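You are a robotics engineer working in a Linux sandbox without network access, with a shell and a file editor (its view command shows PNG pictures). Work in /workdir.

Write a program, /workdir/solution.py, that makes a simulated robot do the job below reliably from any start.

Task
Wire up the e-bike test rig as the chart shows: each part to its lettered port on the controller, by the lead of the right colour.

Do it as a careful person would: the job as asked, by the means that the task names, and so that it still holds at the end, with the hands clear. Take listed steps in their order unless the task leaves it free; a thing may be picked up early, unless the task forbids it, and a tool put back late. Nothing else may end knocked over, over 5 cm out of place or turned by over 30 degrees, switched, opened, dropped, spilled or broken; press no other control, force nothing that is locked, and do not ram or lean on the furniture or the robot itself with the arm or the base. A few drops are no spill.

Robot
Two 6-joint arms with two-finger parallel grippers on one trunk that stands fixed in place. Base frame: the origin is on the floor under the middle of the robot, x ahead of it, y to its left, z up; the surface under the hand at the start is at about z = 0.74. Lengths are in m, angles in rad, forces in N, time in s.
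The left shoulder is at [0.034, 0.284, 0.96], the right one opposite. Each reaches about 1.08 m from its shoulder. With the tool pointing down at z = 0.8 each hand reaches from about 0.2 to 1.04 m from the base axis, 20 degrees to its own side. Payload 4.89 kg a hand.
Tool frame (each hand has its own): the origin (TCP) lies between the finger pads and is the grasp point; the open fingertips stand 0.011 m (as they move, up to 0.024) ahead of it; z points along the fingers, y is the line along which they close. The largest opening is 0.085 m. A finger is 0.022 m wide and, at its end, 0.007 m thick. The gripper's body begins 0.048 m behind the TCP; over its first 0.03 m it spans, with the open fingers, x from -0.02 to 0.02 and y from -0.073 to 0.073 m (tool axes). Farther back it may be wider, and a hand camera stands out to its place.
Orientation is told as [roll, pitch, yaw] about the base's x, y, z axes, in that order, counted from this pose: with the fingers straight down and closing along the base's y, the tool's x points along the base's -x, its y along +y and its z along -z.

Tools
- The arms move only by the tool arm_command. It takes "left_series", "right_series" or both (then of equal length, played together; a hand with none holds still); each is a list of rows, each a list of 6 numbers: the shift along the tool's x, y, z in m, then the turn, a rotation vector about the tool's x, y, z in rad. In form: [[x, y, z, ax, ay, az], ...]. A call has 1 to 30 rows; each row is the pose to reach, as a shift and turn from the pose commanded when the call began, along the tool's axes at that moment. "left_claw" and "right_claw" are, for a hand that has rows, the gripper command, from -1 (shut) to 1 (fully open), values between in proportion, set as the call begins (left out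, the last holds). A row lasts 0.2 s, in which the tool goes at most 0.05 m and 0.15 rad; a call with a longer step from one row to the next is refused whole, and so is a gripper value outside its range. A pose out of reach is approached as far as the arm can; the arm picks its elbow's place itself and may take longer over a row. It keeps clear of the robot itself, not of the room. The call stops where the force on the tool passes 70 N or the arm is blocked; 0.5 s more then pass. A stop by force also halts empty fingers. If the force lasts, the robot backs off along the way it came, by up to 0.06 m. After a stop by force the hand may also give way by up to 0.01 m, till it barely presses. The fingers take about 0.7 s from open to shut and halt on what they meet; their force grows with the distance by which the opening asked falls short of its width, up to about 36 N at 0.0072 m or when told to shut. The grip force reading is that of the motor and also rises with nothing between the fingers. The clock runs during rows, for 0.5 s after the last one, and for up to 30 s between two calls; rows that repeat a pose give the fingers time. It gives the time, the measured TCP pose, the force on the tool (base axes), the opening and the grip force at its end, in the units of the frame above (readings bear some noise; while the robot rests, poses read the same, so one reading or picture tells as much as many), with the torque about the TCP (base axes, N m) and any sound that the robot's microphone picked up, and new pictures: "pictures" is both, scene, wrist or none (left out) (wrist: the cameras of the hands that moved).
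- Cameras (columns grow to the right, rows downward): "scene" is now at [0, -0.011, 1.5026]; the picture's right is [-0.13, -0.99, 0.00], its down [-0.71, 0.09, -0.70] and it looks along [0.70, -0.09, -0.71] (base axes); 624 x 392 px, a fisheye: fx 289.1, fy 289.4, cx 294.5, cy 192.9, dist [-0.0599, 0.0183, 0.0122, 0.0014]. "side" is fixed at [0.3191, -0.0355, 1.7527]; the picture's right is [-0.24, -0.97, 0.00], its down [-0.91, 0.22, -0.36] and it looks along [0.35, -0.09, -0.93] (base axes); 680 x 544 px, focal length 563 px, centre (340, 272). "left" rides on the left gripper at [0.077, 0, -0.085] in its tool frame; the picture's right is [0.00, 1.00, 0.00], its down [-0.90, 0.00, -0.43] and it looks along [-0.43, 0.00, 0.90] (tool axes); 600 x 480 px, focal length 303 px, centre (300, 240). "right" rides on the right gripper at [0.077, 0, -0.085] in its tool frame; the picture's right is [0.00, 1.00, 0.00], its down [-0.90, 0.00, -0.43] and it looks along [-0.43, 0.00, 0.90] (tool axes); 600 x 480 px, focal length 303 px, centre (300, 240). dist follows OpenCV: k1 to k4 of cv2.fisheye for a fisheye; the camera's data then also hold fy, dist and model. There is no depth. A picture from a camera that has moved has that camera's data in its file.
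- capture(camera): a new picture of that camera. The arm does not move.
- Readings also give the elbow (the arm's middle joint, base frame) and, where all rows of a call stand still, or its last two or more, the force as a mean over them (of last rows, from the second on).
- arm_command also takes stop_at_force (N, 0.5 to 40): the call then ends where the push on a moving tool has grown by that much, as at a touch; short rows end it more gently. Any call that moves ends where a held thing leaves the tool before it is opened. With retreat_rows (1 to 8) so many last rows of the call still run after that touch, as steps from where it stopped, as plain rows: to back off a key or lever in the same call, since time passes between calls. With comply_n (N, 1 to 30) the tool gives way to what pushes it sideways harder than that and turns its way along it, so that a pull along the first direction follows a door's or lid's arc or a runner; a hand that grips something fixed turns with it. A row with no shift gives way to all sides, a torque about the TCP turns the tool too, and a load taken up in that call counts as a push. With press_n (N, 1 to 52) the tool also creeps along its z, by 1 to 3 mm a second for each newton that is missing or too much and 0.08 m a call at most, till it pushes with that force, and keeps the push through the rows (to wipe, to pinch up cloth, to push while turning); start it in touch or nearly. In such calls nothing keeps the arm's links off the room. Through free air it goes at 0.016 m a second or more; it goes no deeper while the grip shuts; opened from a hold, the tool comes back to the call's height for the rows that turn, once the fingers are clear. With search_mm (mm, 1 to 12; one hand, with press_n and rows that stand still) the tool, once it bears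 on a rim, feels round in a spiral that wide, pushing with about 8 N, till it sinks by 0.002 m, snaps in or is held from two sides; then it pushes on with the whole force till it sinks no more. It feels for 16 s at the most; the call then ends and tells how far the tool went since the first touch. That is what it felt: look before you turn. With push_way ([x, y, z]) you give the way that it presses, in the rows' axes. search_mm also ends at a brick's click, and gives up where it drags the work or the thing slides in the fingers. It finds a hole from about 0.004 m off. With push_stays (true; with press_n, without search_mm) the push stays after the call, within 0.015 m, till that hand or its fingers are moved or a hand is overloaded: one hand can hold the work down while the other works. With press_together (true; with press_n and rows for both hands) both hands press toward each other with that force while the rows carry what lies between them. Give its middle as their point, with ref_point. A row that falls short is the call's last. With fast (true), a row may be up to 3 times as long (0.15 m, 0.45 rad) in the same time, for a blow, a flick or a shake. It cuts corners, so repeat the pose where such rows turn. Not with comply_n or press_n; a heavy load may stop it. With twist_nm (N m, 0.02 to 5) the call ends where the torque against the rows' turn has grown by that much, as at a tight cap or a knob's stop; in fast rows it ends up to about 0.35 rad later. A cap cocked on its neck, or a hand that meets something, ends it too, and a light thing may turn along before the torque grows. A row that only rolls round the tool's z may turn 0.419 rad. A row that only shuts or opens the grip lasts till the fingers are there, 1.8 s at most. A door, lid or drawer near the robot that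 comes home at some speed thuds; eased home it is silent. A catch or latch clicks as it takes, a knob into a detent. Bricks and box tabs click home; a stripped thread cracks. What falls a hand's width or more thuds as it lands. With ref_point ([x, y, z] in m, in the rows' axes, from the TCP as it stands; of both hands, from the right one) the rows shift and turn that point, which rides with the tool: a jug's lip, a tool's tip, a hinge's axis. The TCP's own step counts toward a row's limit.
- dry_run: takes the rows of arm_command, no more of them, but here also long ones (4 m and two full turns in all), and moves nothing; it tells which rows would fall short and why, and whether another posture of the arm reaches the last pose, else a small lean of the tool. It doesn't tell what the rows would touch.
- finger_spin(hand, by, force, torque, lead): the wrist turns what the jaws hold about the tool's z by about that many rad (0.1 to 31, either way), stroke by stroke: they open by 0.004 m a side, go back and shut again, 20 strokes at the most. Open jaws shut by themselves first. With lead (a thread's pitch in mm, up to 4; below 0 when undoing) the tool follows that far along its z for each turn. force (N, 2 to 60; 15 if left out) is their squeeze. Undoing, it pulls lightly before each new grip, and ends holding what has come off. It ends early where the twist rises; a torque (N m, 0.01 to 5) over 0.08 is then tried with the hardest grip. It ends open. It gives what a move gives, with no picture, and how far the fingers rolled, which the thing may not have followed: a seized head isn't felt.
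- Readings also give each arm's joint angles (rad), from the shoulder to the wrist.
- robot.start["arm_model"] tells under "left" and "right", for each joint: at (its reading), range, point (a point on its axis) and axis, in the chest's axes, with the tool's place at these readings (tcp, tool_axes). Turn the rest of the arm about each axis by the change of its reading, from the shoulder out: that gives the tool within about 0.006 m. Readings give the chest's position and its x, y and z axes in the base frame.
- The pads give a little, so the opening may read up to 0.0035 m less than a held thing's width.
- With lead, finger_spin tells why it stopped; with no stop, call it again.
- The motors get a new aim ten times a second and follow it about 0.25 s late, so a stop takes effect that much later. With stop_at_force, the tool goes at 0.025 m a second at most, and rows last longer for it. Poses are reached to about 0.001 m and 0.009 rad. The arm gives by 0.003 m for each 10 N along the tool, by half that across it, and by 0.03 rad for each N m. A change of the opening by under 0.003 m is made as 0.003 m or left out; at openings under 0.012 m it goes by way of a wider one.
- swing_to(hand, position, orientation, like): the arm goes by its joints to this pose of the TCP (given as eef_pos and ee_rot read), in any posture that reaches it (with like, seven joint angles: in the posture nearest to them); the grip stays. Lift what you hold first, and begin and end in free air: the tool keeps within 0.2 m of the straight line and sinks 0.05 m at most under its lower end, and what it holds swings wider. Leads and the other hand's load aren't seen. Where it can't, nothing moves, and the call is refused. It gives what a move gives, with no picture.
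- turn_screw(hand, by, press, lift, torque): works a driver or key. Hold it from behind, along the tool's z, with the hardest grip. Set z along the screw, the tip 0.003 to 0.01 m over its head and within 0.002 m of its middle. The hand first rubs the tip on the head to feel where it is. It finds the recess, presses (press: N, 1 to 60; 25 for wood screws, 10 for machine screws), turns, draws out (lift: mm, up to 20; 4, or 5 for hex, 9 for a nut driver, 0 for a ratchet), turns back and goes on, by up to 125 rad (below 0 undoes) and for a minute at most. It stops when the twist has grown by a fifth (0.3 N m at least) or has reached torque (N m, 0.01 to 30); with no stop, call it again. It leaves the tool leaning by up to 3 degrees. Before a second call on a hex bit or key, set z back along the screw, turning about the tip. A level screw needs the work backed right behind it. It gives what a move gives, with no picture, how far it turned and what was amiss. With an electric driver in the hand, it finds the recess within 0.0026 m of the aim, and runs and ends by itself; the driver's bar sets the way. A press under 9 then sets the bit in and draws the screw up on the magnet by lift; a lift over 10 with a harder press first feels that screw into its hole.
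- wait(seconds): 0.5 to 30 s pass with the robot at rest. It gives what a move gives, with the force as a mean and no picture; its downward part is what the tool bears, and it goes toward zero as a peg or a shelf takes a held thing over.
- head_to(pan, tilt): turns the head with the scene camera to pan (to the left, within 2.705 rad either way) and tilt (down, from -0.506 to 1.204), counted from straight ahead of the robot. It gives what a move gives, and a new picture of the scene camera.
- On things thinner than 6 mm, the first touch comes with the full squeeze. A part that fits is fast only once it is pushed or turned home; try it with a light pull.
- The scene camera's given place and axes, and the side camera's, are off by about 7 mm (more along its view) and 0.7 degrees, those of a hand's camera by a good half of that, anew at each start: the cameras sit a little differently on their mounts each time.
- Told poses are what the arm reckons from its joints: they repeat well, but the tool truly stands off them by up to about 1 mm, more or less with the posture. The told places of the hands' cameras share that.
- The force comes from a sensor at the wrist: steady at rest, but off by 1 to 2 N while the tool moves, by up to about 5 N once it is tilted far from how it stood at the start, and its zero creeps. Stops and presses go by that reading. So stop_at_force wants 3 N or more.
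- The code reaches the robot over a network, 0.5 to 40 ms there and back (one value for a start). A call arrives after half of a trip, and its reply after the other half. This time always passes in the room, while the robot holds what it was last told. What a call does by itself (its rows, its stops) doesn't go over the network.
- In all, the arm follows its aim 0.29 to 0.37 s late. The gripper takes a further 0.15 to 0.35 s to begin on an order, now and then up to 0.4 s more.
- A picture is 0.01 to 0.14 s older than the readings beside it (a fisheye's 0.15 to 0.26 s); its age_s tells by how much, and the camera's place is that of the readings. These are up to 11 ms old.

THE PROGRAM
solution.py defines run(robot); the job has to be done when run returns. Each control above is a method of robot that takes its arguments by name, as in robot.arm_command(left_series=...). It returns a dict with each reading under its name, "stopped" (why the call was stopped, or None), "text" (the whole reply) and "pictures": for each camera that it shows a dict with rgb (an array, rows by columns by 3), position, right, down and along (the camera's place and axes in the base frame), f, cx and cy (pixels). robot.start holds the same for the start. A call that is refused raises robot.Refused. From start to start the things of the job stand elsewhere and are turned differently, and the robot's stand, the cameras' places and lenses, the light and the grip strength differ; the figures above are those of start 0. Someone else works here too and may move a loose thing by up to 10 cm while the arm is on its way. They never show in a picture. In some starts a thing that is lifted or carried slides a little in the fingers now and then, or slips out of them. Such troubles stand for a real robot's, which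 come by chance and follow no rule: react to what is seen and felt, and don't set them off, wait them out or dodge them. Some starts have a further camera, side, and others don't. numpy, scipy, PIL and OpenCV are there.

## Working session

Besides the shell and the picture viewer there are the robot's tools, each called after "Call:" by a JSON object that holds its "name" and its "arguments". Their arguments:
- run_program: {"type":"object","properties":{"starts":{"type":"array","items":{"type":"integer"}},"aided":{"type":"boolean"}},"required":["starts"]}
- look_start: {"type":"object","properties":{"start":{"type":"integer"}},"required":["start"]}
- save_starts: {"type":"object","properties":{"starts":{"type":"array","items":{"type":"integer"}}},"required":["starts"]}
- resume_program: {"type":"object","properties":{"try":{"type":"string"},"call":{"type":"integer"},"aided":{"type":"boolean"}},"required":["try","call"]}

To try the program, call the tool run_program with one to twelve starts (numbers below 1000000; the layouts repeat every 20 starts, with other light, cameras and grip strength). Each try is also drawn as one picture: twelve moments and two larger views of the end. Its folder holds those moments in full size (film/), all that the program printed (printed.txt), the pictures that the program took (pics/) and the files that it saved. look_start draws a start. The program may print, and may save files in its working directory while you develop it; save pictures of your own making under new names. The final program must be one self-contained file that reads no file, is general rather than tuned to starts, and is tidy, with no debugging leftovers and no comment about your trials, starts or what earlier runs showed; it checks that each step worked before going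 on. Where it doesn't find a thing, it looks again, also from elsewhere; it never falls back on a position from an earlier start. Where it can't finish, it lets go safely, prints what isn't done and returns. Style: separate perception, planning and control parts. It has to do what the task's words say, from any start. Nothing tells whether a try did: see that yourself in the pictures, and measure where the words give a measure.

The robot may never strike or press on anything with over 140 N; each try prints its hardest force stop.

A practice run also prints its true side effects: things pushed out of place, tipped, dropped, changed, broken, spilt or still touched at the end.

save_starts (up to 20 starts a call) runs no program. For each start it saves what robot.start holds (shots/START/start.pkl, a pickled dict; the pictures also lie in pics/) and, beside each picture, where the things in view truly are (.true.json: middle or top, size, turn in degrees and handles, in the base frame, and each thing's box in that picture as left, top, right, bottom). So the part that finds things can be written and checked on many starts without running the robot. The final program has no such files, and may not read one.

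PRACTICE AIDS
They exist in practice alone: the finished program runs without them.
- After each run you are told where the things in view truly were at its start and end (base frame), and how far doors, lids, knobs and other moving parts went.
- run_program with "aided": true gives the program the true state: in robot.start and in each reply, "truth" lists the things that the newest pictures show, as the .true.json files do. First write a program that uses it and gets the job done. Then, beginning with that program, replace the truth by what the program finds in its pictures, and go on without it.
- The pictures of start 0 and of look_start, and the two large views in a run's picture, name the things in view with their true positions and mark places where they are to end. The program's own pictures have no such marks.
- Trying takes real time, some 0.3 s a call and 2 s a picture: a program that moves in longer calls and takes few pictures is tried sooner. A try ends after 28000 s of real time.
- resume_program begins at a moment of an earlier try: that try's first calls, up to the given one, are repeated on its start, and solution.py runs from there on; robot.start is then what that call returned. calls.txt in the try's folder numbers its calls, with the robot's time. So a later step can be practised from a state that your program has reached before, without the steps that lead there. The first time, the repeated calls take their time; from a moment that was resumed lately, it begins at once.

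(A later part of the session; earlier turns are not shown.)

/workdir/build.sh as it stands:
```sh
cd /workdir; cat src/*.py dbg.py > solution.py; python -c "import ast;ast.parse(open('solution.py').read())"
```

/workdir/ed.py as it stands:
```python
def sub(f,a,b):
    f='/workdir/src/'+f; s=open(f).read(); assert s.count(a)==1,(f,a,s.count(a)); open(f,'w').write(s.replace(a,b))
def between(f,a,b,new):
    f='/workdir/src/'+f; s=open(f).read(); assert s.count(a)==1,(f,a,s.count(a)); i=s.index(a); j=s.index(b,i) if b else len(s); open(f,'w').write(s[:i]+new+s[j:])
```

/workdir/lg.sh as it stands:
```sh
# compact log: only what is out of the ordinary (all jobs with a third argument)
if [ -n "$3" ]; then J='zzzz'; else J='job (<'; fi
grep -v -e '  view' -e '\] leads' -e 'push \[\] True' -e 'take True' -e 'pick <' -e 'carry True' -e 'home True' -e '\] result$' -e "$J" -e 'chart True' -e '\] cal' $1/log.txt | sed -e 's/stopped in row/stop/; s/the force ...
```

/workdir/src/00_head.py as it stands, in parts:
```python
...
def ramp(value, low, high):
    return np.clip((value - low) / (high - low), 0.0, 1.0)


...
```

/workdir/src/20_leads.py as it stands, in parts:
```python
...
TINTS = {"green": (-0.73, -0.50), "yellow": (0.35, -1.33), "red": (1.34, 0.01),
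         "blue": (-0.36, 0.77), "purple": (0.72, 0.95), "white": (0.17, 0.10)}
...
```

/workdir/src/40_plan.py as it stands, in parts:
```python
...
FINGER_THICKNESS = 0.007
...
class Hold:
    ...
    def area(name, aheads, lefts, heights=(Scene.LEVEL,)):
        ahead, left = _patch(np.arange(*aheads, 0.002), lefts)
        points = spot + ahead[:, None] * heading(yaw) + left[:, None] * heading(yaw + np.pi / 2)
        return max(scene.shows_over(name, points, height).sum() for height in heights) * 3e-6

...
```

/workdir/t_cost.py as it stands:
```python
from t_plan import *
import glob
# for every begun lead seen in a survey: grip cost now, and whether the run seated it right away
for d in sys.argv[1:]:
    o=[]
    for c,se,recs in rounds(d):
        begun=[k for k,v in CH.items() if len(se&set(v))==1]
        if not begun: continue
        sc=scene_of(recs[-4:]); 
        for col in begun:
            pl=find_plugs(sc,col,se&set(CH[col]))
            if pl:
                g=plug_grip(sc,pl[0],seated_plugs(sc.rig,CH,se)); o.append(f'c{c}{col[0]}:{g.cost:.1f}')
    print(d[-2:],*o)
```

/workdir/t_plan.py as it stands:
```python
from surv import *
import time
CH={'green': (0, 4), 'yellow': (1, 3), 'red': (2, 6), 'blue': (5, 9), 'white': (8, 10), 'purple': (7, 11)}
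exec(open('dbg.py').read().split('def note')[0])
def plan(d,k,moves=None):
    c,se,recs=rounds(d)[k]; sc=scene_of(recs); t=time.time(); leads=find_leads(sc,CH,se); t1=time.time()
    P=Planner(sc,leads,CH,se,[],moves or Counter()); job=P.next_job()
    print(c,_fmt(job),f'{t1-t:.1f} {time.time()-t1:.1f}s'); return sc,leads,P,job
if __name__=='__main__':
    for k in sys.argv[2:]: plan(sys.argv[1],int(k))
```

View /workdir/v/a.png

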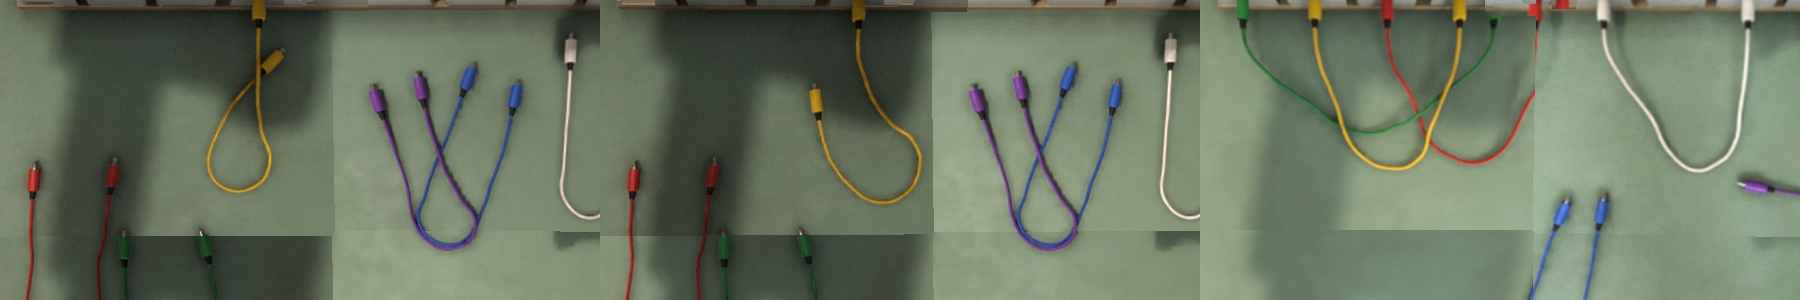

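```bash
cd /workdir; python - <<'EOF'
from ed import *
between('40_plan.py','    pads, flanks = (-0.013','    over = sum(','''    lefts = np.outer([1, -1], np.arange(width / 2 + 0.0025, gap / 2 + FINGER_THICKNESS + 0.002, 0.0015))
    flanking = {other: area(other, (-0.013, 0.0131), lefts[:, 2 * (other == colour):].ravel(), heights[other])
                for other in TINTS}
    beside = ramp(sum(flanking.values()), 5e-6, 6e-5)
    caught = sum(flanking[other] for other in hanging)
''')
EOF
sh build.sh; python t_cost.py runs/013_start{42,47,48,49,50,51,52}
```

```text
42 c65y:12.4 c74y:12.8 c86y:3.8 c118r:6.0 c150g:4.8 c195w:0.0 c227p:0.0 c259b:1.1
47 c52r:0.0 c84y:3.0 c116g:0.0 c161b:0.0 c193w:0.0 c225p:2.7
48 c53p:0.0 c85w:0.0 c117b:4.9 c162r:1.0 c194g:0.0 c226y:2.6
49 c52y:0.0 c97g:10.2 c142b:0.0 c181w:0.0 c213r:0.0 c245p:0.0
50 c65b:0.0 c97w:0.0 c129p:6.0 c174r:0.0 c206y:0.0 c238g:0.0
51 c52r:0.0 c84g:0.0 c116y:3.1 c174w:0.0 c206p:10.0 c218p:3.7 c250b:0.0
52 c52y:0.0 c84g:0.0 c116r:0.0 c161b:0.0 c193w:1.7 c225p:0.0
```

Call:
{"name": "run_program", "arguments": {"starts": [46,53,54,55,56,57,58,59,60,61]}}

```text
start 46: the program ran to its end; ended at 689 s after 271 calls; force stops 0; side effects: none; picture: runs/015_start46/film.png
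truly, at the start (base frame, m): green lead middle [0.545, 0.24, 0.743]; green plug middle [0.661, 0.267, 0.746], turned -91.0 degrees; green plug middle [0.659, 0.207, 0.746], turned -91.0 degrees; yellow lead middle [0.62, -0.026, 0.743]; yellow plug middle [0.733, 0.011, 0.746], turned -87.0 degrees; yellow plug middle [0.736, -0.049, 0.746], turned -87.0 degrees; red lead middle [0.677, 0.078, 0.743]; red plug middle [0.791, 0.111, 0.746], turned -89.0 degrees; red plug middle [0.793, 0.051, 0.746], turned -89.0 degrees; blue lead middle [0.588, -0.181, 0.743]; blue plug middle [0.698, -0.227, 0.746], turned -125.0 degrees; blue plug middle [0.662, -0.276, 0.746], turned -127.0 degrees; white lead middle [0.562, -0.382, 0.743]; white plug middle [0.68, -0.366, 0.746], turned -96.0 degrees; white plug middle [0.673, -0.425, 0.746], turned -96.0 degrees; purple lead middle [0.591, -0.14, 0.745]
truly, at the end (base frame, m): green lead middle [0.721, 0.125, 0.761]; green plug middle [0.812, 0.265, 0.774], turned -90.0 degrees; green plug middle [0.812, -0.013, 0.774], turned -90.0 degrees; yellow lead middle [0.702, 0.107, 0.754]; yellow plug middle [0.811, 0.185, 0.773], turned -89.0 degrees; yellow plug middle [0.811, 0.025, 0.774], turned -90.0 degrees; red lead middle [0.706, 0.01, 0.757]; red plug middle [0.812, 0.105, 0.774], turned -90.0 degrees; red plug middle [0.812, -0.089, 0.774], turned -90.0 degrees; blue lead middle [0.706, -0.145, 0.759]; blue plug middle [0.812, -0.051, 0.774], turned -90.0 degrees; blue plug middle [0.812, -0.245, 0.774], turned -90.0 degrees; white lead middle [0.703, -0.246, 0.755]; white plug middle [0.812, -0.165, 0.774], turned -90.0 degrees; white plug middle [0.812, -0.325, 0.774], turned -90.0 degrees; purple lead middle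 [0.722, -0.265, 0.76]
All leads are wired as the chart shows.

start 53: the program ran to its end; ended at 746 s after 287 calls; force stops 0; side effects: none; picture: runs/015_start53/film.png
truly, at the start (base frame, m): green lead middle [0.577, 0.381, 0.743]; green plug middle [0.69, 0.341, 0.746], turned -124.0 degrees; green plug middle [0.656, 0.291, 0.746], turned -124.0 degrees; yellow lead middle [0.535, 0.051, 0.744]; yellow plug middle [0.658, 0.081, 0.746], turned -87.0 degrees; yellow plug middle [0.642, 0.024, 0.747], turned -84.0 degrees; red lead middle [0.547, 0.152, 0.743]; red plug middle [0.653, 0.207, 0.746], turned -78.0 degrees; red plug middle [0.666, 0.148, 0.746], turned -78.0 degrees; blue lead middle [0.49, -0.092, 0.743]; blue plug middle [0.609, -0.085, 0.746], turned -101.0 degrees; blue plug middle [0.597, -0.144, 0.746], turned -101.0 degrees; white lead middle [0.575, -0.344, 0.743]; white plug middle [0.673, -0.277, 0.746], turned -70.0 degrees; white plug middle [0.693, -0.333, 0.746], turned -70.0 degrees; purple lead middle [0.618, -0.023, 0.743]
truly, at the end (base frame, m): green lead middle [0.673, 0.179, 0.761]; green plug middle [0.762, 0.315, 0.774], turned -90.0 degrees; green plug middle [0.762, 0.037, 0.774], turned -90.0 degrees; yellow lead middle [0.653, 0.155, 0.755]; yellow plug middle [0.762, 0.235, 0.774], turned -90.0 degrees; yellow plug middle [0.762, 0.075, 0.774], turned -90.0 degrees; red lead middle [0.656, 0.06, 0.757]; red plug middle [0.762, 0.155, 0.774], turned -90.0 degrees; red plug middle [0.762, -0.039, 0.774], turned -90.0 degrees; blue lead middle [0.656, -0.099, 0.757]; blue plug middle [0.762, -0.001, 0.774], turned -90.0 degrees; blue plug middle [0.762, -0.195, 0.774], turned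 -90.0 degrees; white lead middle [0.653, -0.193, 0.755]; white plug middle [0.762, -0.115, 0.774], turned -90.0 degrees; white plug middle [0.762, -0.275, 0.774], turned -90.0 degrees; purple lead middle [0.671, -0.215, 0.762]
All leads are wired as the chart shows.

start 54: the program ran to its end; ended at 735 s after 286 calls; force stops 0; side effects: none; picture: runs/015_start54/film.png
truly, at the start (base frame, m): green lead middle [0.493, 0.219, 0.743]; green plug middle [0.611, 0.234, 0.746], turned -97.0 degrees; green plug middle [0.603, 0.175, 0.746], turned -97.0 degrees; yellow lead middle [0.564, 0.029, 0.743]; yellow plug middle [0.665, 0.094, 0.746], turned -72.0 degrees; yellow plug middle [0.683, 0.037, 0.746], turned -72.0 degrees; red lead middle [0.628, 0.155, 0.745]; red plug middle [0.718, 0.232, 0.746], turned -64.0 degrees; red plug middle [0.745, 0.178, 0.746], turned -64.0 degrees; blue lead middle [0.524, -0.202, 0.745]; blue plug middle [0.639, -0.162, 0.747], turned -81.0 degrees; blue plug middle [0.638, -0.222, 0.746], turned -84.0 degrees; white lead middle [0.488, -0.273, 0.743]; white plug middle [0.607, -0.274, 0.746], turned -102.0 degrees; white plug middle [0.591, -0.332, 0.746], turned -106.0 degrees; purple lead middle [0.632, -0.157, 0.743]
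truly, at the end (base frame, m): green lead middle [0.672, 0.175, 0.759]; green plug middle [0.762, 0.315, 0.774], turned -90.0 degrees; green plug middle [0.762, 0.037, 0.774], turned -90.0 degrees; yellow lead middle [0.652, 0.152, 0.757]; yellow plug middle [0.762, 0.235, 0.774], turned -90.0 degrees; yellow plug middle [0.762, 0.075, 0.774], turned -90.0 degrees; red lead middle [0.657, 0.057, 0.756]; red plug middle [0.762, 0.155, 0.774], turned -90.0 degrees; red plug middle [0.762, -0.039, 0.774], turned -90.0 degrees; blue lead middle [0.656, -0.098, 0.756]; blue plug middle [0.762, -0.001, 0.774], turned -90.0 degrees; blue plug middle [0.762, -0.195, 0.774], turned -90.0 degrees; white lead middle [0.652, -0.194, 0.757]; white plug middle [0.762, -0.115, 0.774], turned -90.0 degrees; white plug middle [0.762, -0.275, 0.774], turned -90.0 degrees; purple lead middle [0.673, -0.215, 0.757]
All leads are wired as the chart shows.

start 55: the program ran to its end; ended at 741 s after 290 calls; force stops 0; side effects: none; picture: runs/015_start55/film.png
truly, at the start (base frame, m): green lead middle [0.582, 0.325, 0.743]; green plug middle [0.701, 0.335, 0.746], turned -100.0 degrees; green plug middle [0.69, 0.275, 0.746], turned -100.0 degrees; yellow lead middle [0.596, 0.109, 0.743]; yellow plug middle [0.714, 0.092, 0.746], turned -113.0 degrees; yellow plug middle [0.69, 0.037, 0.746], turned -113.0 degrees; red lead middle [0.526, 0.222, 0.743]; red plug middle [0.638, 0.181, 0.746], turned -125.0 degrees; red plug middle [0.603, 0.132, 0.747], turned -125.0 degrees; blue lead middle [0.56, -0.278, 0.743]; blue plug middle [0.648, -0.197, 0.746], turned -61.0 degrees; blue plug middle [0.676, -0.251, 0.746], turned -62.0 degrees; white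 lead middle [0.499, -0.376, 0.744]; white plug middle [0.582, -0.283, 0.747], turned -54.0 degrees; white plug middle [0.61, -0.343, 0.746], turned -57.0 degrees; purple lead middle [0.592, -0.034, 0.743]
truly, at the end (base frame, m): green lead middle [0.671, 0.175, 0.76]; green plug middle [0.762, 0.315, 0.774], turned -90.0 degrees; green plug middle [0.762, 0.037, 0.774], turned -90.0 degrees; yellow lead middle [0.653, 0.154, 0.755]; yellow plug middle [0.761, 0.235, 0.774], turned -90.0 degrees; yellow plug middle [0.762, 0.075, 0.774], turned -90.0 degrees; red lead middle [0.656, 0.058, 0.757]; red plug middle [0.762, 0.155, 0.774], turned -90.0 degrees; red plug middle [0.762, -0.039, 0.774], turned -90.0 degrees; blue lead middle [0.656, -0.097, 0.757]; blue plug middle [0.762, -0.001, 0.774], turned -90.0 degrees; blue plug middle [0.762, -0.195, 0.774], turned -90.0 degrees; white lead middle [0.652, -0.194, 0.757]; white plug middle [0.762, -0.115, 0.774], turned -90.0 degrees; white plug middle [0.762, -0.275, 0.774], turned -90.0 degrees; purple lead middle [0.673, -0.216, 0.763]
All leads are wired as the chart shows.

start 56: the program ran to its end; ended at 766 s after 297 calls; force stops 0; side effects: none; picture: runs/015_start56/film.png
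truly, at the start (base frame, m): green lead middle [0.645, 0.239, 0.743]; green plug middle [0.763, 0.256, 0.746], turned -96.0 degrees; green plug middle [0.756, 0.196, 0.746], turned -96.0 degrees; yellow lead middle [0.672, 0.002, 0.743]; yellow plug middle [0.791, -0.001, 0.746], turned -106.0 degrees; yellow plug middle [0.775, -0.059, 0.746], turned -106.0 degrees; red lead middle [0.572, 0.006, 0.744]; red plug middle [0.677, 0.058, 0.747], turned -77.0 degrees; red plug middle [0.691, 0.011, 0.747], turned -79.0 degrees; blue lead middle [0.58, -0.278, 0.743]; blue plug middle [0.695, -0.247, 0.746], turned -89.0 degrees; blue plug middle [0.696, -0.307, 0.746], turned -89.0 degrees; white lead middle [0.675, -0.347, 0.743]; white plug middle [0.794, -0.325, 0.746], turned -99.0 degrees; white plug middle [0.785, -0.384, 0.746], turned -99.0 degrees; purple lead middle [0.65, -0.147, 0.743]
truly, at the end (base frame, m): green lead middle [0.722, 0.126, 0.757]; green plug middle [0.812, 0.265, 0.774], turned -90.0 degrees; green plug middle [0.812, -0.013, 0.774], turned -90.0 degrees; yellow lead middle [0.702, 0.104, 0.757]; yellow plug middle [0.812, 0.185, 0.774], turned -90.0 degrees; yellow plug middle [0.812, 0.025, 0.774], turned -90.0 degrees; red lead middle [0.708, 0.006, 0.759]; red plug middle [0.812, 0.105, 0.774], turned -90.0 degrees; red plug middle [0.812, -0.089, 0.774], turned -90.0 degrees; blue lead middle [0.706, -0.144, 0.756]; blue plug middle [0.812, -0.051, 0.774], turned -90.0 degrees; blue plug middle [0.812, -0.245, 0.774], turned -90.0 degrees; white lead middle [0.702, -0.249, 0.756]; white plug middle [0.812, -0.165, 0.774], turned -90.0 degrees; white plug middle [0.812, -0.325, 0.774], turned -90.0 degrees; purple lead middle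 [0.721, -0.266, 0.762]
All leads are wired as the chart shows.

start 57: the program ran to its end; ended at 660 s after 262 calls; force stops 0; side effects: none; picture: runs/015_start57/film.png
truly, at the start (base frame, m): green lead middle [0.494, 0.254, 0.743]; green plug middle [0.605, 0.297, 0.746], turned -84.0 degrees; green plug middle [0.612, 0.237, 0.746], turned -84.0 degrees; yellow lead middle [0.578, 0.026, 0.743]; yellow plug middle [0.687, 0.074, 0.746], turned -81.0 degrees; yellow plug middle [0.696, 0.015, 0.746], turned -81.0 degrees; red lead middle [0.529, 0.155, 0.743]; red plug middle [0.647, 0.17, 0.746], turned -97.0 degrees; red plug middle [0.639, 0.111, 0.746], turned -97.0 degrees; blue lead middle [0.504, -0.226, 0.744]; blue plug middle [0.607, -0.169, 0.746], turned -74.0 degrees; blue plug middle [0.623, -0.225, 0.746], turned -79.0 degrees; white lead middle [0.564, -0.257, 0.743]; white plug middle [0.681, -0.279, 0.746], turned -115.0 degrees; white plug middle [0.656, -0.333, 0.746], turned -115.0 degrees; purple lead middle [0.578, -0.059, 0.743]
truly, at the end (base frame, m): green lead middle [0.672, 0.176, 0.759]; green plug middle [0.762, 0.315, 0.774], turned -90.0 degrees; green plug middle [0.762, 0.037, 0.774], turned -90.0 degrees; yellow lead middle [0.652, 0.152, 0.758]; yellow plug middle [0.762, 0.235, 0.774], turned -90.0 degrees; yellow plug middle [0.762, 0.075, 0.774], turned -90.0 degrees; red lead middle [0.656, 0.059, 0.756]; red plug middle [0.762, 0.155, 0.774], turned -90.0 degrees; red plug middle [0.762, -0.039, 0.774], turned -90.0 degrees; blue lead middle [0.656, -0.099, 0.756]; blue plug middle [0.762, -0.001, 0.774], turned -90.0 degrees; blue plug middle [0.762, -0.195, 0.774], turned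 -90.0 degrees; white lead middle [0.652, -0.194, 0.756]; white plug middle [0.762, -0.115, 0.774], turned -90.0 degrees; white plug middle [0.762, -0.275, 0.774], turned -90.0 degrees; purple lead middle [0.671, -0.214, 0.763]
All leads are wired as the chart shows.

start 58: the program ran to its end; ended at 1025 s after 405 calls; force stops 0; side effects: none; picture: runs/015_start58/film.png
truly, at the start (base frame, m): green lead middle [0.622, 0.203, 0.743]; green plug middle [0.716, 0.276, 0.746], turned -67.0 degrees; green plug middle [0.74, 0.221, 0.746], turned -67.0 degrees; yellow lead middle [0.588, -0.048, 0.743]; yellow plug middle [0.707, -0.044, 0.746], turned -103.0 degrees; yellow plug middle [0.694, -0.102, 0.746], turned -103.0 degrees; red lead middle [0.586, 0.072, 0.743]; red plug middle [0.688, 0.134, 0.746], turned -73.0 degrees; red plug middle [0.705, 0.077, 0.746], turned -73.0 degrees; blue lead middle [0.578, -0.343, 0.743]; blue plug middle [0.658, -0.255, 0.746], turned -57.0 degrees; blue plug middle [0.691, -0.305, 0.746], turned -57.0 degrees; white lead middle [0.553, -0.491, 0.743]; white plug middle [0.646, -0.417, 0.746], turned -66.0 degrees; white plug middle [0.67, -0.472, 0.746], turned -66.0 degrees; purple lead middle [0.631, -0.155, 0.743]
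truly, at the end (base frame, m): green lead middle [0.671, 0.076, 0.762]; green plug middle [0.762, 0.215, 0.774], turned -90.0 degrees; green plug middle [0.762, -0.063, 0.774], turned -90.0 degrees; yellow lead middle [0.652, 0.054, 0.756]; yellow plug middle [0.762, 0.135, 0.774], turned -90.0 degrees; yellow plug middle [0.762, -0.025, 0.774], turned -90.0 degrees; red lead middle [0.671, -0.051, 0.763]; red plug middle [0.762, 0.055, 0.774], turned -90.0 degrees; red plug middle [0.762, -0.139, 0.774], turned -90.0 degrees; blue lead middle [0.66, -0.177, 0.757]; blue plug middle [0.762, -0.101, 0.774], turned -90.0 degrees; blue plug middle [0.762, -0.295, 0.774], turned -90.0 degrees; white lead middle [0.652, -0.291, 0.756]; white plug middle [0.762, -0.215, 0.774], turned -90.0 degrees; white plug middle [0.762, -0.375, 0.774], turned -90.0 degrees; purple lead middle [0.672, -0.304, 0.763]
All leads are wired as the chart shows.

start 59: the program ran to its end; ended at 776 s after 292 calls; force stops 0; side effects: none; picture: runs/015_start59/film.png
truly, at the start (base frame, m): green lead middle [0.478, 0.212, 0.743]; green plug middle [0.593, 0.243, 0.746], turned -89.0 degrees; green plug middle [0.594, 0.183, 0.746], turned -89.0 degrees; yellow lead middle [0.546, 0.066, 0.743]; yellow plug middle [0.665, 0.058, 0.746], turned -109.0 degrees; yellow plug middle [0.646, 0.001, 0.746], turned -109.0 degrees; red lead middle [0.598, 0.185, 0.744]; red plug middle [0.717, 0.171, 0.746], turned -114.0 degrees; red plug middle [0.693, 0.116, 0.746], turned -114.0 degrees; blue lead middle [0.555, -0.245, 0.743]; blue plug middle [0.666, -0.201, 0.746], turned -83.0 degrees; blue plug middle [0.674, -0.261, 0.746], turned -82.0 degrees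; white lead middle [0.506, -0.33, 0.743]; white plug middle [0.603, -0.259, 0.746], turned -67.0 degrees; white plug middle [0.625, -0.318, 0.746], turned -69.0 degrees; purple lead middle [0.592, -0.051, 0.743]
truly, at the end (base frame, m): green lead middle [0.672, 0.176, 0.758]; green plug middle [0.762, 0.315, 0.774], turned -90.0 degrees; green plug middle [0.762, 0.037, 0.774], turned -90.0 degrees; yellow lead middle [0.652, 0.152, 0.757]; yellow plug middle [0.762, 0.235, 0.774], turned -90.0 degrees; yellow plug middle [0.762, 0.075, 0.774], turned -90.0 degrees; red lead middle [0.656, 0.057, 0.755]; red plug middle [0.762, 0.155, 0.774], turned -90.0 degrees; red plug middle [0.762, -0.039, 0.774], turned -90.0 degrees; blue lead middle [0.659, -0.098, 0.758]; blue plug middle [0.762, -0.001, 0.774], turned -90.0 degrees; blue plug middle [0.762, -0.195, 0.774], turned -90.0 degrees; white lead middle [0.653, -0.195, 0.755]; white plug middle [0.762, -0.115, 0.774], turned -90.0 degrees; white plug middle [0.762, -0.275, 0.774], turned -90.0 degrees; purple lead middle [0.671, -0.215, 0.761]
All leads are wired as the chart shows.

start 60: the program ran to its end; ended at 736 s after 286 calls; force stops 0; side effects: none; picture: runs/015_start60/film.png
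truly, at the start (base frame, m): green lead middle [0.677, 0.218, 0.743]; green plug middle [0.774, 0.287, 0.746], turned -69.0 degrees; green plug middle [0.796, 0.231, 0.746], turned -69.0 degrees; yellow lead middle [0.607, 0.009, 0.745]; yellow plug middle [0.72, 0.023, 0.747], turned -96.0 degrees; yellow plug middle [0.724, -0.008, 0.746], turned -90.0 degrees; red lead middle [0.615, 0.112, 0.743]; red plug middle [0.728, 0.15, 0.746], turned -86.0 degrees; red plug middle [0.732, 0.09, 0.746], turned -86.0 degrees; blue lead middle [0.559, -0.247, 0.745]; blue plug middle [0.675, -0.213, 0.746], turned -89.0 degrees; blue plug middle [0.673, -0.28, 0.749], turned -89.0 degrees; white lead middle [0.634, -0.308, 0.743]; white plug middle [0.751, -0.308, 0.746], turned -105.0 degrees; white plug middle [0.739, -0.367, 0.746], turned -105.0 degrees; purple lead middle [0.676, -0.002, 0.743]
truly, at the end (base frame, m): green lead middle [0.722, 0.125, 0.758]; green plug middle [0.812, 0.265, 0.774], turned -90.0 degrees; green plug middle [0.812, -0.013, 0.774], turned -90.0 degrees; yellow lead middle [0.702, 0.104, 0.757]; yellow plug middle [0.812, 0.185, 0.774], turned -90.0 degrees; yellow plug middle [0.812, 0.025, 0.774], turned -90.0 degrees; red lead middle [0.706, 0.007, 0.757]; red plug middle [0.812, 0.105, 0.774], turned -90.0 degrees; red plug middle [0.812, -0.089, 0.774], turned -90.0 degrees; blue lead middle [0.706, -0.149, 0.757]; blue plug middle [0.812, -0.051, 0.774], turned -90.0 degrees; blue plug middle [0.812, -0.245, 0.774], turned -90.0 degrees; white lead middle [0.703, -0.245, 0.754]; white plug middle [0.812, -0.165, 0.774], turned -90.0 degrees; white plug middle [0.812, -0.325, 0.774], turned -90.0 degrees; purple lead middle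 [0.721, -0.268, 0.76]
All leads are wired as the chart shows.

start 61: the program ran to its end; ended at 672 s after 263 calls; force stops 0; side effects: none; picture: runs/015_start61/film.png
truly, at the start (base frame, m): green lead middle [0.531, 0.216, 0.744]; green plug middle [0.628, 0.29, 0.746], turned -67.0 degrees; green plug middle [0.647, 0.231, 0.746], turned -70.0 degrees; yellow lead middle [0.635, 0.04, 0.743]; yellow plug middle [0.752, 0.061, 0.746], turned -95.0 degrees; yellow plug middle [0.747, 0.001, 0.746], turned -95.0 degrees; red lead middle [0.628, 0.17, 0.743]; red plug middle [0.746, 0.161, 0.746], turned -109.0 degrees; red plug middle [0.729, 0.104, 0.746], turned -109.0 degrees; blue lead middle [0.539, -0.257, 0.744]; blue plug middle [0.615, -0.165, 0.746], turned -55.0 degrees; blue plug middle [0.651, -0.215, 0.747], turned -55.0 degrees; white lead middle [0.603, -0.282, 0.743]; white plug middle [0.713, -0.325, 0.746], turned -125.0 degrees; white plug middle [0.679, -0.374, 0.746], turned -126.0 degrees; purple lead middle [0.617, -0.122, 0.743]
truly, at the end (base frame, m): green lead middle [0.671, 0.175, 0.762]; green plug middle [0.762, 0.315, 0.774], turned -90.0 degrees; green plug middle [0.762, 0.037, 0.774], turned -90.0 degrees; yellow lead middle [0.652, 0.155, 0.756]; yellow plug middle [0.762, 0.235, 0.774], turned -90.0 degrees; yellow plug middle [0.762, 0.075, 0.774], turned -90.0 degrees; red lead middle [0.656, 0.059, 0.756]; red plug middle [0.762, 0.155, 0.774], turned -90.0 degrees; red plug middle [0.762, -0.039, 0.774], turned -90.0 degrees; blue lead middle [0.656, -0.098, 0.756]; blue plug middle [0.762, -0.001, 0.774], turned -90.0 degrees; blue plug middle [0.762, -0.195, 0.774], turned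 -90.0 degrees; white lead middle [0.682, -0.191, 0.763]; white plug middle [0.762, -0.115, 0.774], turned -90.0 degrees; white plug middle [0.762, -0.275, 0.774], turned -90.0 degrees; purple lead middle [0.671, -0.213, 0.767]
All leads are wired as the chart shows.
```

```bash
cd /workdir; ls runs | tail -20; wc -l src/*.py; for s in 58; do sh lg.sh runs/015_start$s 220; done
```

```text
012_start42
013_start42
013_start46
013_start47
013_start48
013_start49
013_start50
013_start51
013_start52
014_start46
015_start46
015_start53
015_start54
015_start55
015_start56
015_start57
015_start58
015_start59
015_start60
015_start61
  125 src/00_head.py
  197 src/10_view.py
  317 src/20_leads.py
  130 src/25_chart.py
  420 src/40_plan.py
  116 src/50_control.py
  344 src/60_job.py
 1649 total
[23] job move red left (0.511 0.047 -76d c0.08) 10 to (0.305 0.080 -90d)
[101] job move purple right (0.555 -0.134 70d c0.08) 10 to (0.305 -0.200 90d)
[162] job move white right (0.669 -0.349 -7d c0.08) 3 to (0.589 -0.349 -3d)
[243] pick None
[245] job move red left (0.515 0.034 89d c0.08) 3 to (0.475 -0.035 45d)
[257] job move red left (0.481 -0.039 88d c0.08) 3 to (0.481 -0.119 46d)
[269] job move red right (0.481 -0.120 85d c0.08) 3 to (0.481 -0.240 47d)
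[283] pick None
[285] job move red right (0.474 -0.251 -76d c0.08) 3 to (0.534 -0.355 -76d)
[297] job move red right (0.651 -0.304 64d c0.32) 3 to (0.651 -0.134 7d)
[308]    ! [heard: pop] None
[310] sockets 0:-1.0 1:-1.0 3:-1.5 4:-1.0 5:-1.0 6:-1.0 8:-0.5 9:-1.5 10:-1.5 11:1.5
[317] push [] False [ 0.0173 -0.335   0.0536]
[320] feel 11 True
[320] result checked [0 1 3 4 5 6 8 9 10 11]
[322] job move red right (0.549 -0.273 30d c1.36) 3 to (0.634 -0.126 30d)
[334] job move red right (0.601 -0.113 -79d c3.04) 3 to (0.516 -0.260 -79d)
[346] job move red right (0.565 -0.231 -36d c1.04) 3 to (0.605 -0.301 -36d)
[375] job move purple right (0.621 -0.150 74d c1.73) 3 to (0.536 -0.297 74d)
[404] sockets 0:-1.0 1:-1.5 2:-1.0 3:-1.5 4:-1.0 5:-1.0 6:-1.0 7:-1.0 8:-0.5 9:-1.0 10:-2.0 11:-1.5
[404] result checked [0 1 2 3 4 5 6 7 8 9 10 11]
```

```bash
cd /workdir; cat src/00_head.py src/10_view.py
```

```text
"""Wires the e-bike test rig as its chart shows.

Lengths are in m, angles in rad, forces in N.  The file has four parts: geometry,
perception (pictures to things), planning (things to choices) and control (the arms).
"""
import itertools
from collections import Counter
from dataclasses import dataclass, field, replace

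import cv2
import numpy as np
from scipy import ndimage
from scipy.optimize import least_squares, minimize
from scipy.spatial import cKDTree
from scipy.spatial.transform import Rotation

# =============================================================================================
# Geometry
# =============================================================================================

TABLE_Z = 0.74
UP = np.array([0.0, 0.0, 1.0])

# The sockets, from left to right along the rig's front, counted from its middle.
SOCKET_OFFSETS = np.array([0.335, 0.255, 0.175, 0.095, 0.057, 0.019,
                           -0.019, -0.057, -0.095, -0.175, -0.255, -0.335])
PART_SOCKETS = (0, 1, 2, 9, 10, 11)
PORT_SOCKETS = (3, 4, 5, 6, 7, 8)
SOCKET_HEIGHT = 0.034
SOCKET_WIDTH = 0.0065
RIG_HALF_LENGTH = 0.38
RIG_FACE_HEIGHT = 0.06
PADDLE_LEFT, PADDLE_HEIGHT = 0.255, 0.085  # The throttle's paddle sticks out past the front.

# A plug, along its axis from the middle of its coloured body.
PLUG_RADIUS = 0.0065
BODY_HALF = 0.0135
PIN_END = 0.0225
BOOT_END = -0.0235
CORD_RADIUS = 0.0022
CORD_LENGTH = 0.378

TOOL_DOWN = np.diag([-1.0, 1.0, -1.0])


def turn(vector):
    return Rotation.from_rotvec(vector).as_matrix()


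def tool_axes(yaw=0.0, pitch=0.0, roll=0.0):
    return Rotation.from_euler("xyz", [roll, pitch, yaw]).as_matrix() @ TOOL_DOWN


def heading(yaw):
    return np.array([np.cos(yaw), np.sin(yaw), 0.0])


def wrap(angle):
    return (angle + np.pi) % (2 * np.pi) - np.pi


def ramp(value, low, high):
    return np.clip((value - low) / (high - low), 0.0, 1.0)


def bearing(vector):
    return np.arctan2(vector[1], vector[0])


def gap_between(points, others):
    """For each of the points, how far the nearest of the others is, seen from above."""
    return cKDTree(others[:, :2]).query(points[..., :2])[0]


@dataclass
class Pose:
    """A tool's pose.  Its yaw is not wrapped, so that it tells which way round the wrist is turned."""
    place: np.ndarray
    yaw: float = 0.0
    pitch: float = 0.0

    @property
    def axes(self):
        return tool_axes(self.yaw, self.pitch)

    def shifted(self, shift):
        return Pose(self.place + shift, self.yaw, self.pitch)

    def toward(self, other, share):
        return Pose(self.place + share * (other.place - self.place), self.yaw + share * (other.yaw - self.yaw),
                    self.pitch + share * (other.pitch - self.pitch))


@dataclass
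class Rig:
    """The rig's front: the middle of its row of sockets, and the way that plugs go in."""
    middle: np.ndarray
    yaw: float

    @property
    def inward(self):
        return heading(self.yaw)

    @property
    def leftward(self):
        return heading(self.yaw + np.pi / 2)

    @property
    def table_z(self):
        return self.middle[2] - SOCKET_HEIGHT

    def point(self, out, left, height):
        """The point so far out from the front, to the left of its middle and over the table."""
        out, left, height = (np.asarray(a, float)[..., None] for a in (out, left, height))
        return self.middle - out * self.inward + left * self.leftward + (height - SOCKET_HEIGHT) * UP

    def local(self, points):
        """The inverse of point, with out, left and height along the last axis."""
        axes = np.array([-self.inward, self.leftward, UP])
        return (np.asarray(points) - self.middle) @ axes.T + SOCKET_HEIGHT * UP

    def socket(self, index):
        return self.point(0.0, SOCKET_OFFSETS[index], SOCKET_HEIGHT)


# =============================================================================================
# Perception: hand camera pictures
# =============================================================================================

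@dataclass
class Mount:
    """A hand camera's place and axes (columns: right, down, along) in its tool's frame."""
    place: np.ndarray
    axes: np.ndarray

    def corrected(self, error):
        return Mount(self.place + error[:3], turn(error[3:6]) @ self.axes)


@dataclass
class View:
    """A hand camera's picture with the pose of the tool that carried it."""
    rgb: np.ndarray
    focal: float
    centre: np.ndarray
    tcp: np.ndarray
    tool: np.ndarray
    mount: Mount

    @property
    def eye(self):
        return self.tcp + self.tool @ self.mount.place

    @property
    def axes(self):
        return self.tool @ self.mount.axes

    def with_mount(self, mount):
        return View(self.rgb, self.focal, self.centre, self.tcp, self.tool, mount)

    def project(self, points):
        seen = (np.asarray(points) - self.eye) @ self.axes
        return self.centre + self.focal * seen[..., :2] / np.maximum(seen[..., 2:], 1e-3)

    def rays(self, pixels):
        flat = (np.asarray(pixels, float) - self.centre) / self.focal
        return np.concatenate([flat, np.ones_like(flat[..., :1])], -1) @ self.axes.T

    def on_plane(self, pixels, point, normal):
        """Where the pixels' rays meet a plane; very far away for those that don't."""
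        rays = self.rays(pixels)
        slope = rays @ normal
        reach = ((point - self.eye) @ normal) / np.where(np.abs(slope) < 1e-6, 1e-6, slope)
        return self.eye + rays * np.where(reach > 0, reach, 1e3)[..., None]

    def on_level(self, pixels, z):
        return self.on_plane(pixels, z * UP, UP)

    def pixel_grid(self):
        rows, columns = np.indices(self.rgb.shape[:2])
        return np.stack([columns, rows], -1)

    def sample(self, image, points):
        """The values of a one-channel image of this view at points; zero outside of it."""
        pixels = self.project(points)
        rows_and_columns = pixels.reshape(-1, 2).T[::-1]
        return ndimage.map_coordinates(image, rows_and_columns, order=1).reshape(pixels.shape[:-1])

    def grey(self):
        return self.rgb.astype(np.float32).mean(-1)

    def clear_of_gripper(self):
        """1 for the pixels that the wide open gripper does not cover, else 0."""
        clear = np.ones(self.rgb.shape[:2], np.uint8)
        boxes = [((-0.040, 0.040), (-0.09, 0.09), (-0.075, -0.056))]
        for side in (1, -1):
            boxes.append(((-0.013, 0.013), (0.040 * side, 0.056 * side), (-0.03, 0.013)))
            boxes.append(((-0.021, 0.021), (0.041 * side, 0.080 * side), (-0.07, -0.022)))
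        for box in boxes:
            corners = self.tcp + np.array(list(itertools.product(*box))) @ self.tool.T
            cv2.fillConvexPoly(clear, cv2.convexHull(self.project(corners).astype(np.int32)), 0)
        return clear


# =============================================================================================
# Perception: the rig
# =============================================================================================

def find_dark_spots(view):
    """The centres and sizes (pixels) of small, solid, dark ovals on a light ground."""
    grey = cv2.GaussianBlur(view.grey(), (0, 0), 0.7)
    ground = cv2.morphologyEx(grey, cv2.MORPH_CLOSE, cv2.getStructuringElement(cv2.MORPH_ELLIPSE, (27, 27)))
    dark = 1 - grey / (ground + 1)
    labels, _ = ndimage.label(dark > 0.33)
    spots = []
    for index, (rows, columns) in enumerate(ndimage.find_objects(labels), 1):
        if (min(rows.start, columns.start) < 4 or rows.stop > grey.shape[0] - 4
                or columns.stop > grey.shape[1] - 4
                or max(rows.stop - rows.start, columns.stop - columns.start) > 30):
            continue
        window = np.s_[rows.start - 2:rows.stop + 2, columns.start - 2:columns.stop + 2]
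        blob = labels[window] == index
        depth = dark[window][blob].max()
        weight = ramp(dark[window], 0.4 * depth, 0.75 * depth) * ndimage.binary_dilation(blob)
        area = weight.sum()
        if area < 4 or depth < 0.45:
            continue
        grid = np.indices(weight.shape).reshape(2, -1)[::-1]
        middle = grid @ weight.ravel() / area
        spread = np.cov(grid, aweights=weight.ravel(), bias=True) + np.eye(2) / 12
        if area > 0.85 * 4 * np.pi * np.sqrt(np.linalg.det(spread)):
            spots.append([*(middle + [columns.start - 2, rows.start - 2]), 4 * np.sqrt(spread[0, 0])])
    return np.array(spots).reshape(-1, 3)


def socket_candidates(view, z):
    """The dark spots that would be as wide as sockets if they lay at the sockets' height."""
    spots = find_dark_spots(view)
    places = view.on_level(spots[:, :2], z)
    widths = spots[:, 2] * ((places - view.eye) @ view.axes[:, 2]) / view.focal
    return places[(widths > 0.6 * SOCKET_WIDTH) & (widths < 1.5 * SOCKET_WIDTH)]


def find_rig(views):
    """The pose at which the rig's row of sockets best explains the dark spots, or None."""
    z = TABLE_Z + SOCKET_HEIGHT
    places = np.concatenate([socket_candidates(view, z) for view in views])
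    if len(places) < 6:
        return None
    tree = cKDTree(places[:, :2])
    best, best_score = None, 0.0
    for first, second in itertools.permutations(places, 2):
        across = first - second
        span = np.linalg.norm(across)
        yaw = np.arctan2(-across[0], across[1])
        if not 0.1 < span < 0.4 or abs(yaw) > 0.5:
            continue
        for offset in SOCKET_OFFSETS:
            rig = Rig(first - offset * across / span, yaw)
            misses, nearest = tree.query(rig.socket(np.arange(12))[:, :2])
            score = np.exp(-0.5 * (misses / 0.008) ** 2).sum()
            if score > best_score:
                best, best_score = (nearest, misses < 0.016), score
    if best is None or best[1].sum() < 9:
        return None
    nearest, found = best
    line = np.polyfit(SOCKET_OFFSETS[found], places[nearest[found]], 1)
    return Rig(line[1], float(np.arctan2(-line[0, 0], line[0, 1])))


def match_sockets(view, spots, rig, tolerance):
    """The sockets that show as dark spots, all shifted alike by up to a tolerance (m), and the spots."""
    if len(spots) == 0:
        return np.zeros(0, int), np.zeros((0, 2))
    sockets = rig.socket(np.arange(12))
    scale = view.focal / np.maximum((sockets - view.eye) @ view.axes[:, 2], 0.02)
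    shifts = (spots[None, :, :2] - view.project(sockets)[:, None]) / scale[:, None, None]
    widths = spots[None, :, 2] / scale[:, None]
    shifts[(widths < 0.6 * SOCKET_WIDTH) | (widths > 1.5 * SOCKET_WIDTH)] = 1.0
    best, best_score = (np.zeros(0, int), np.zeros((0, 2))), 0.0
    for shift in shifts[np.linalg.norm(shifts, axis=-1) < tolerance]:
        misses = np.linalg.norm(shifts - shift, axis=-1)
        score = np.exp(-0.5 * (misses.min(1) / 0.002) ** 2).sum() - 0.5 * np.linalg.norm(shift) / tolerance
        if score > best_score:
            found = np.flatnonzero(misses.min(1) < min(tolerance, 0.005))
            best, best_score = (found, spots[misses.argmin(1)[found], :2]), score
    return best


def calibrate(views, rig, table_z=None):
    """Fits one camera's mount and the rig's pose to the sockets in its views.

    Returns both and the number of sightings that agree with them.
    """
    spots = [find_dark_spots(view) for view in views]
    told, first = views[0].mount, rig
    height, height_spread = (TABLE_Z, 0.003) if table_z is None else (table_z, 0.0002)

    def unpack(x):
        return told.corrected(x), Rig(first.middle + x[6:9], first.yaw + x[9]), x[10:].reshape(-1, 3)

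    def sighting_errors(x, matches):
        mount, guess, sags = unpack(x)
        return np.concatenate([view.with_mount(mount).project(guess.socket(found) + sag) - pixels
                               for view, sag, (found, pixels) in zip(views, sags, matches)])

    def residuals(x, matches):
        errors = sighting_errors(x, matches).ravel() / 0.3
        priors = [x[:3] / 0.004, x[3:6] / 0.007, x[10:] / 0.0003, x[[6, 7, 9]] / 0.1,
                  [(unpack(x)[1].table_z - height) / height_spread]]
        return np.concatenate([errors / (1 + errors ** 2 / 4) ** 0.25, *priors])

    x = np.zeros(10 + 3 * len(views))
    for tolerance in (0.018, 0.006, 0.0025):
        mount, rig, _ = unpack(x)
        matches = [match_sockets(view.with_mount(mount), seen, rig, tolerance)
                   for view, seen in zip(views, spots)]
        x = least_squares(residuals, x, args=(matches,), x_scale=0.001, max_nfev=30).x
    mount, rig, _ = unpack(x)
    return mount, rig, int((np.linalg.norm(sighting_errors(x, matches), axis=1) < 1.5).sum())
```

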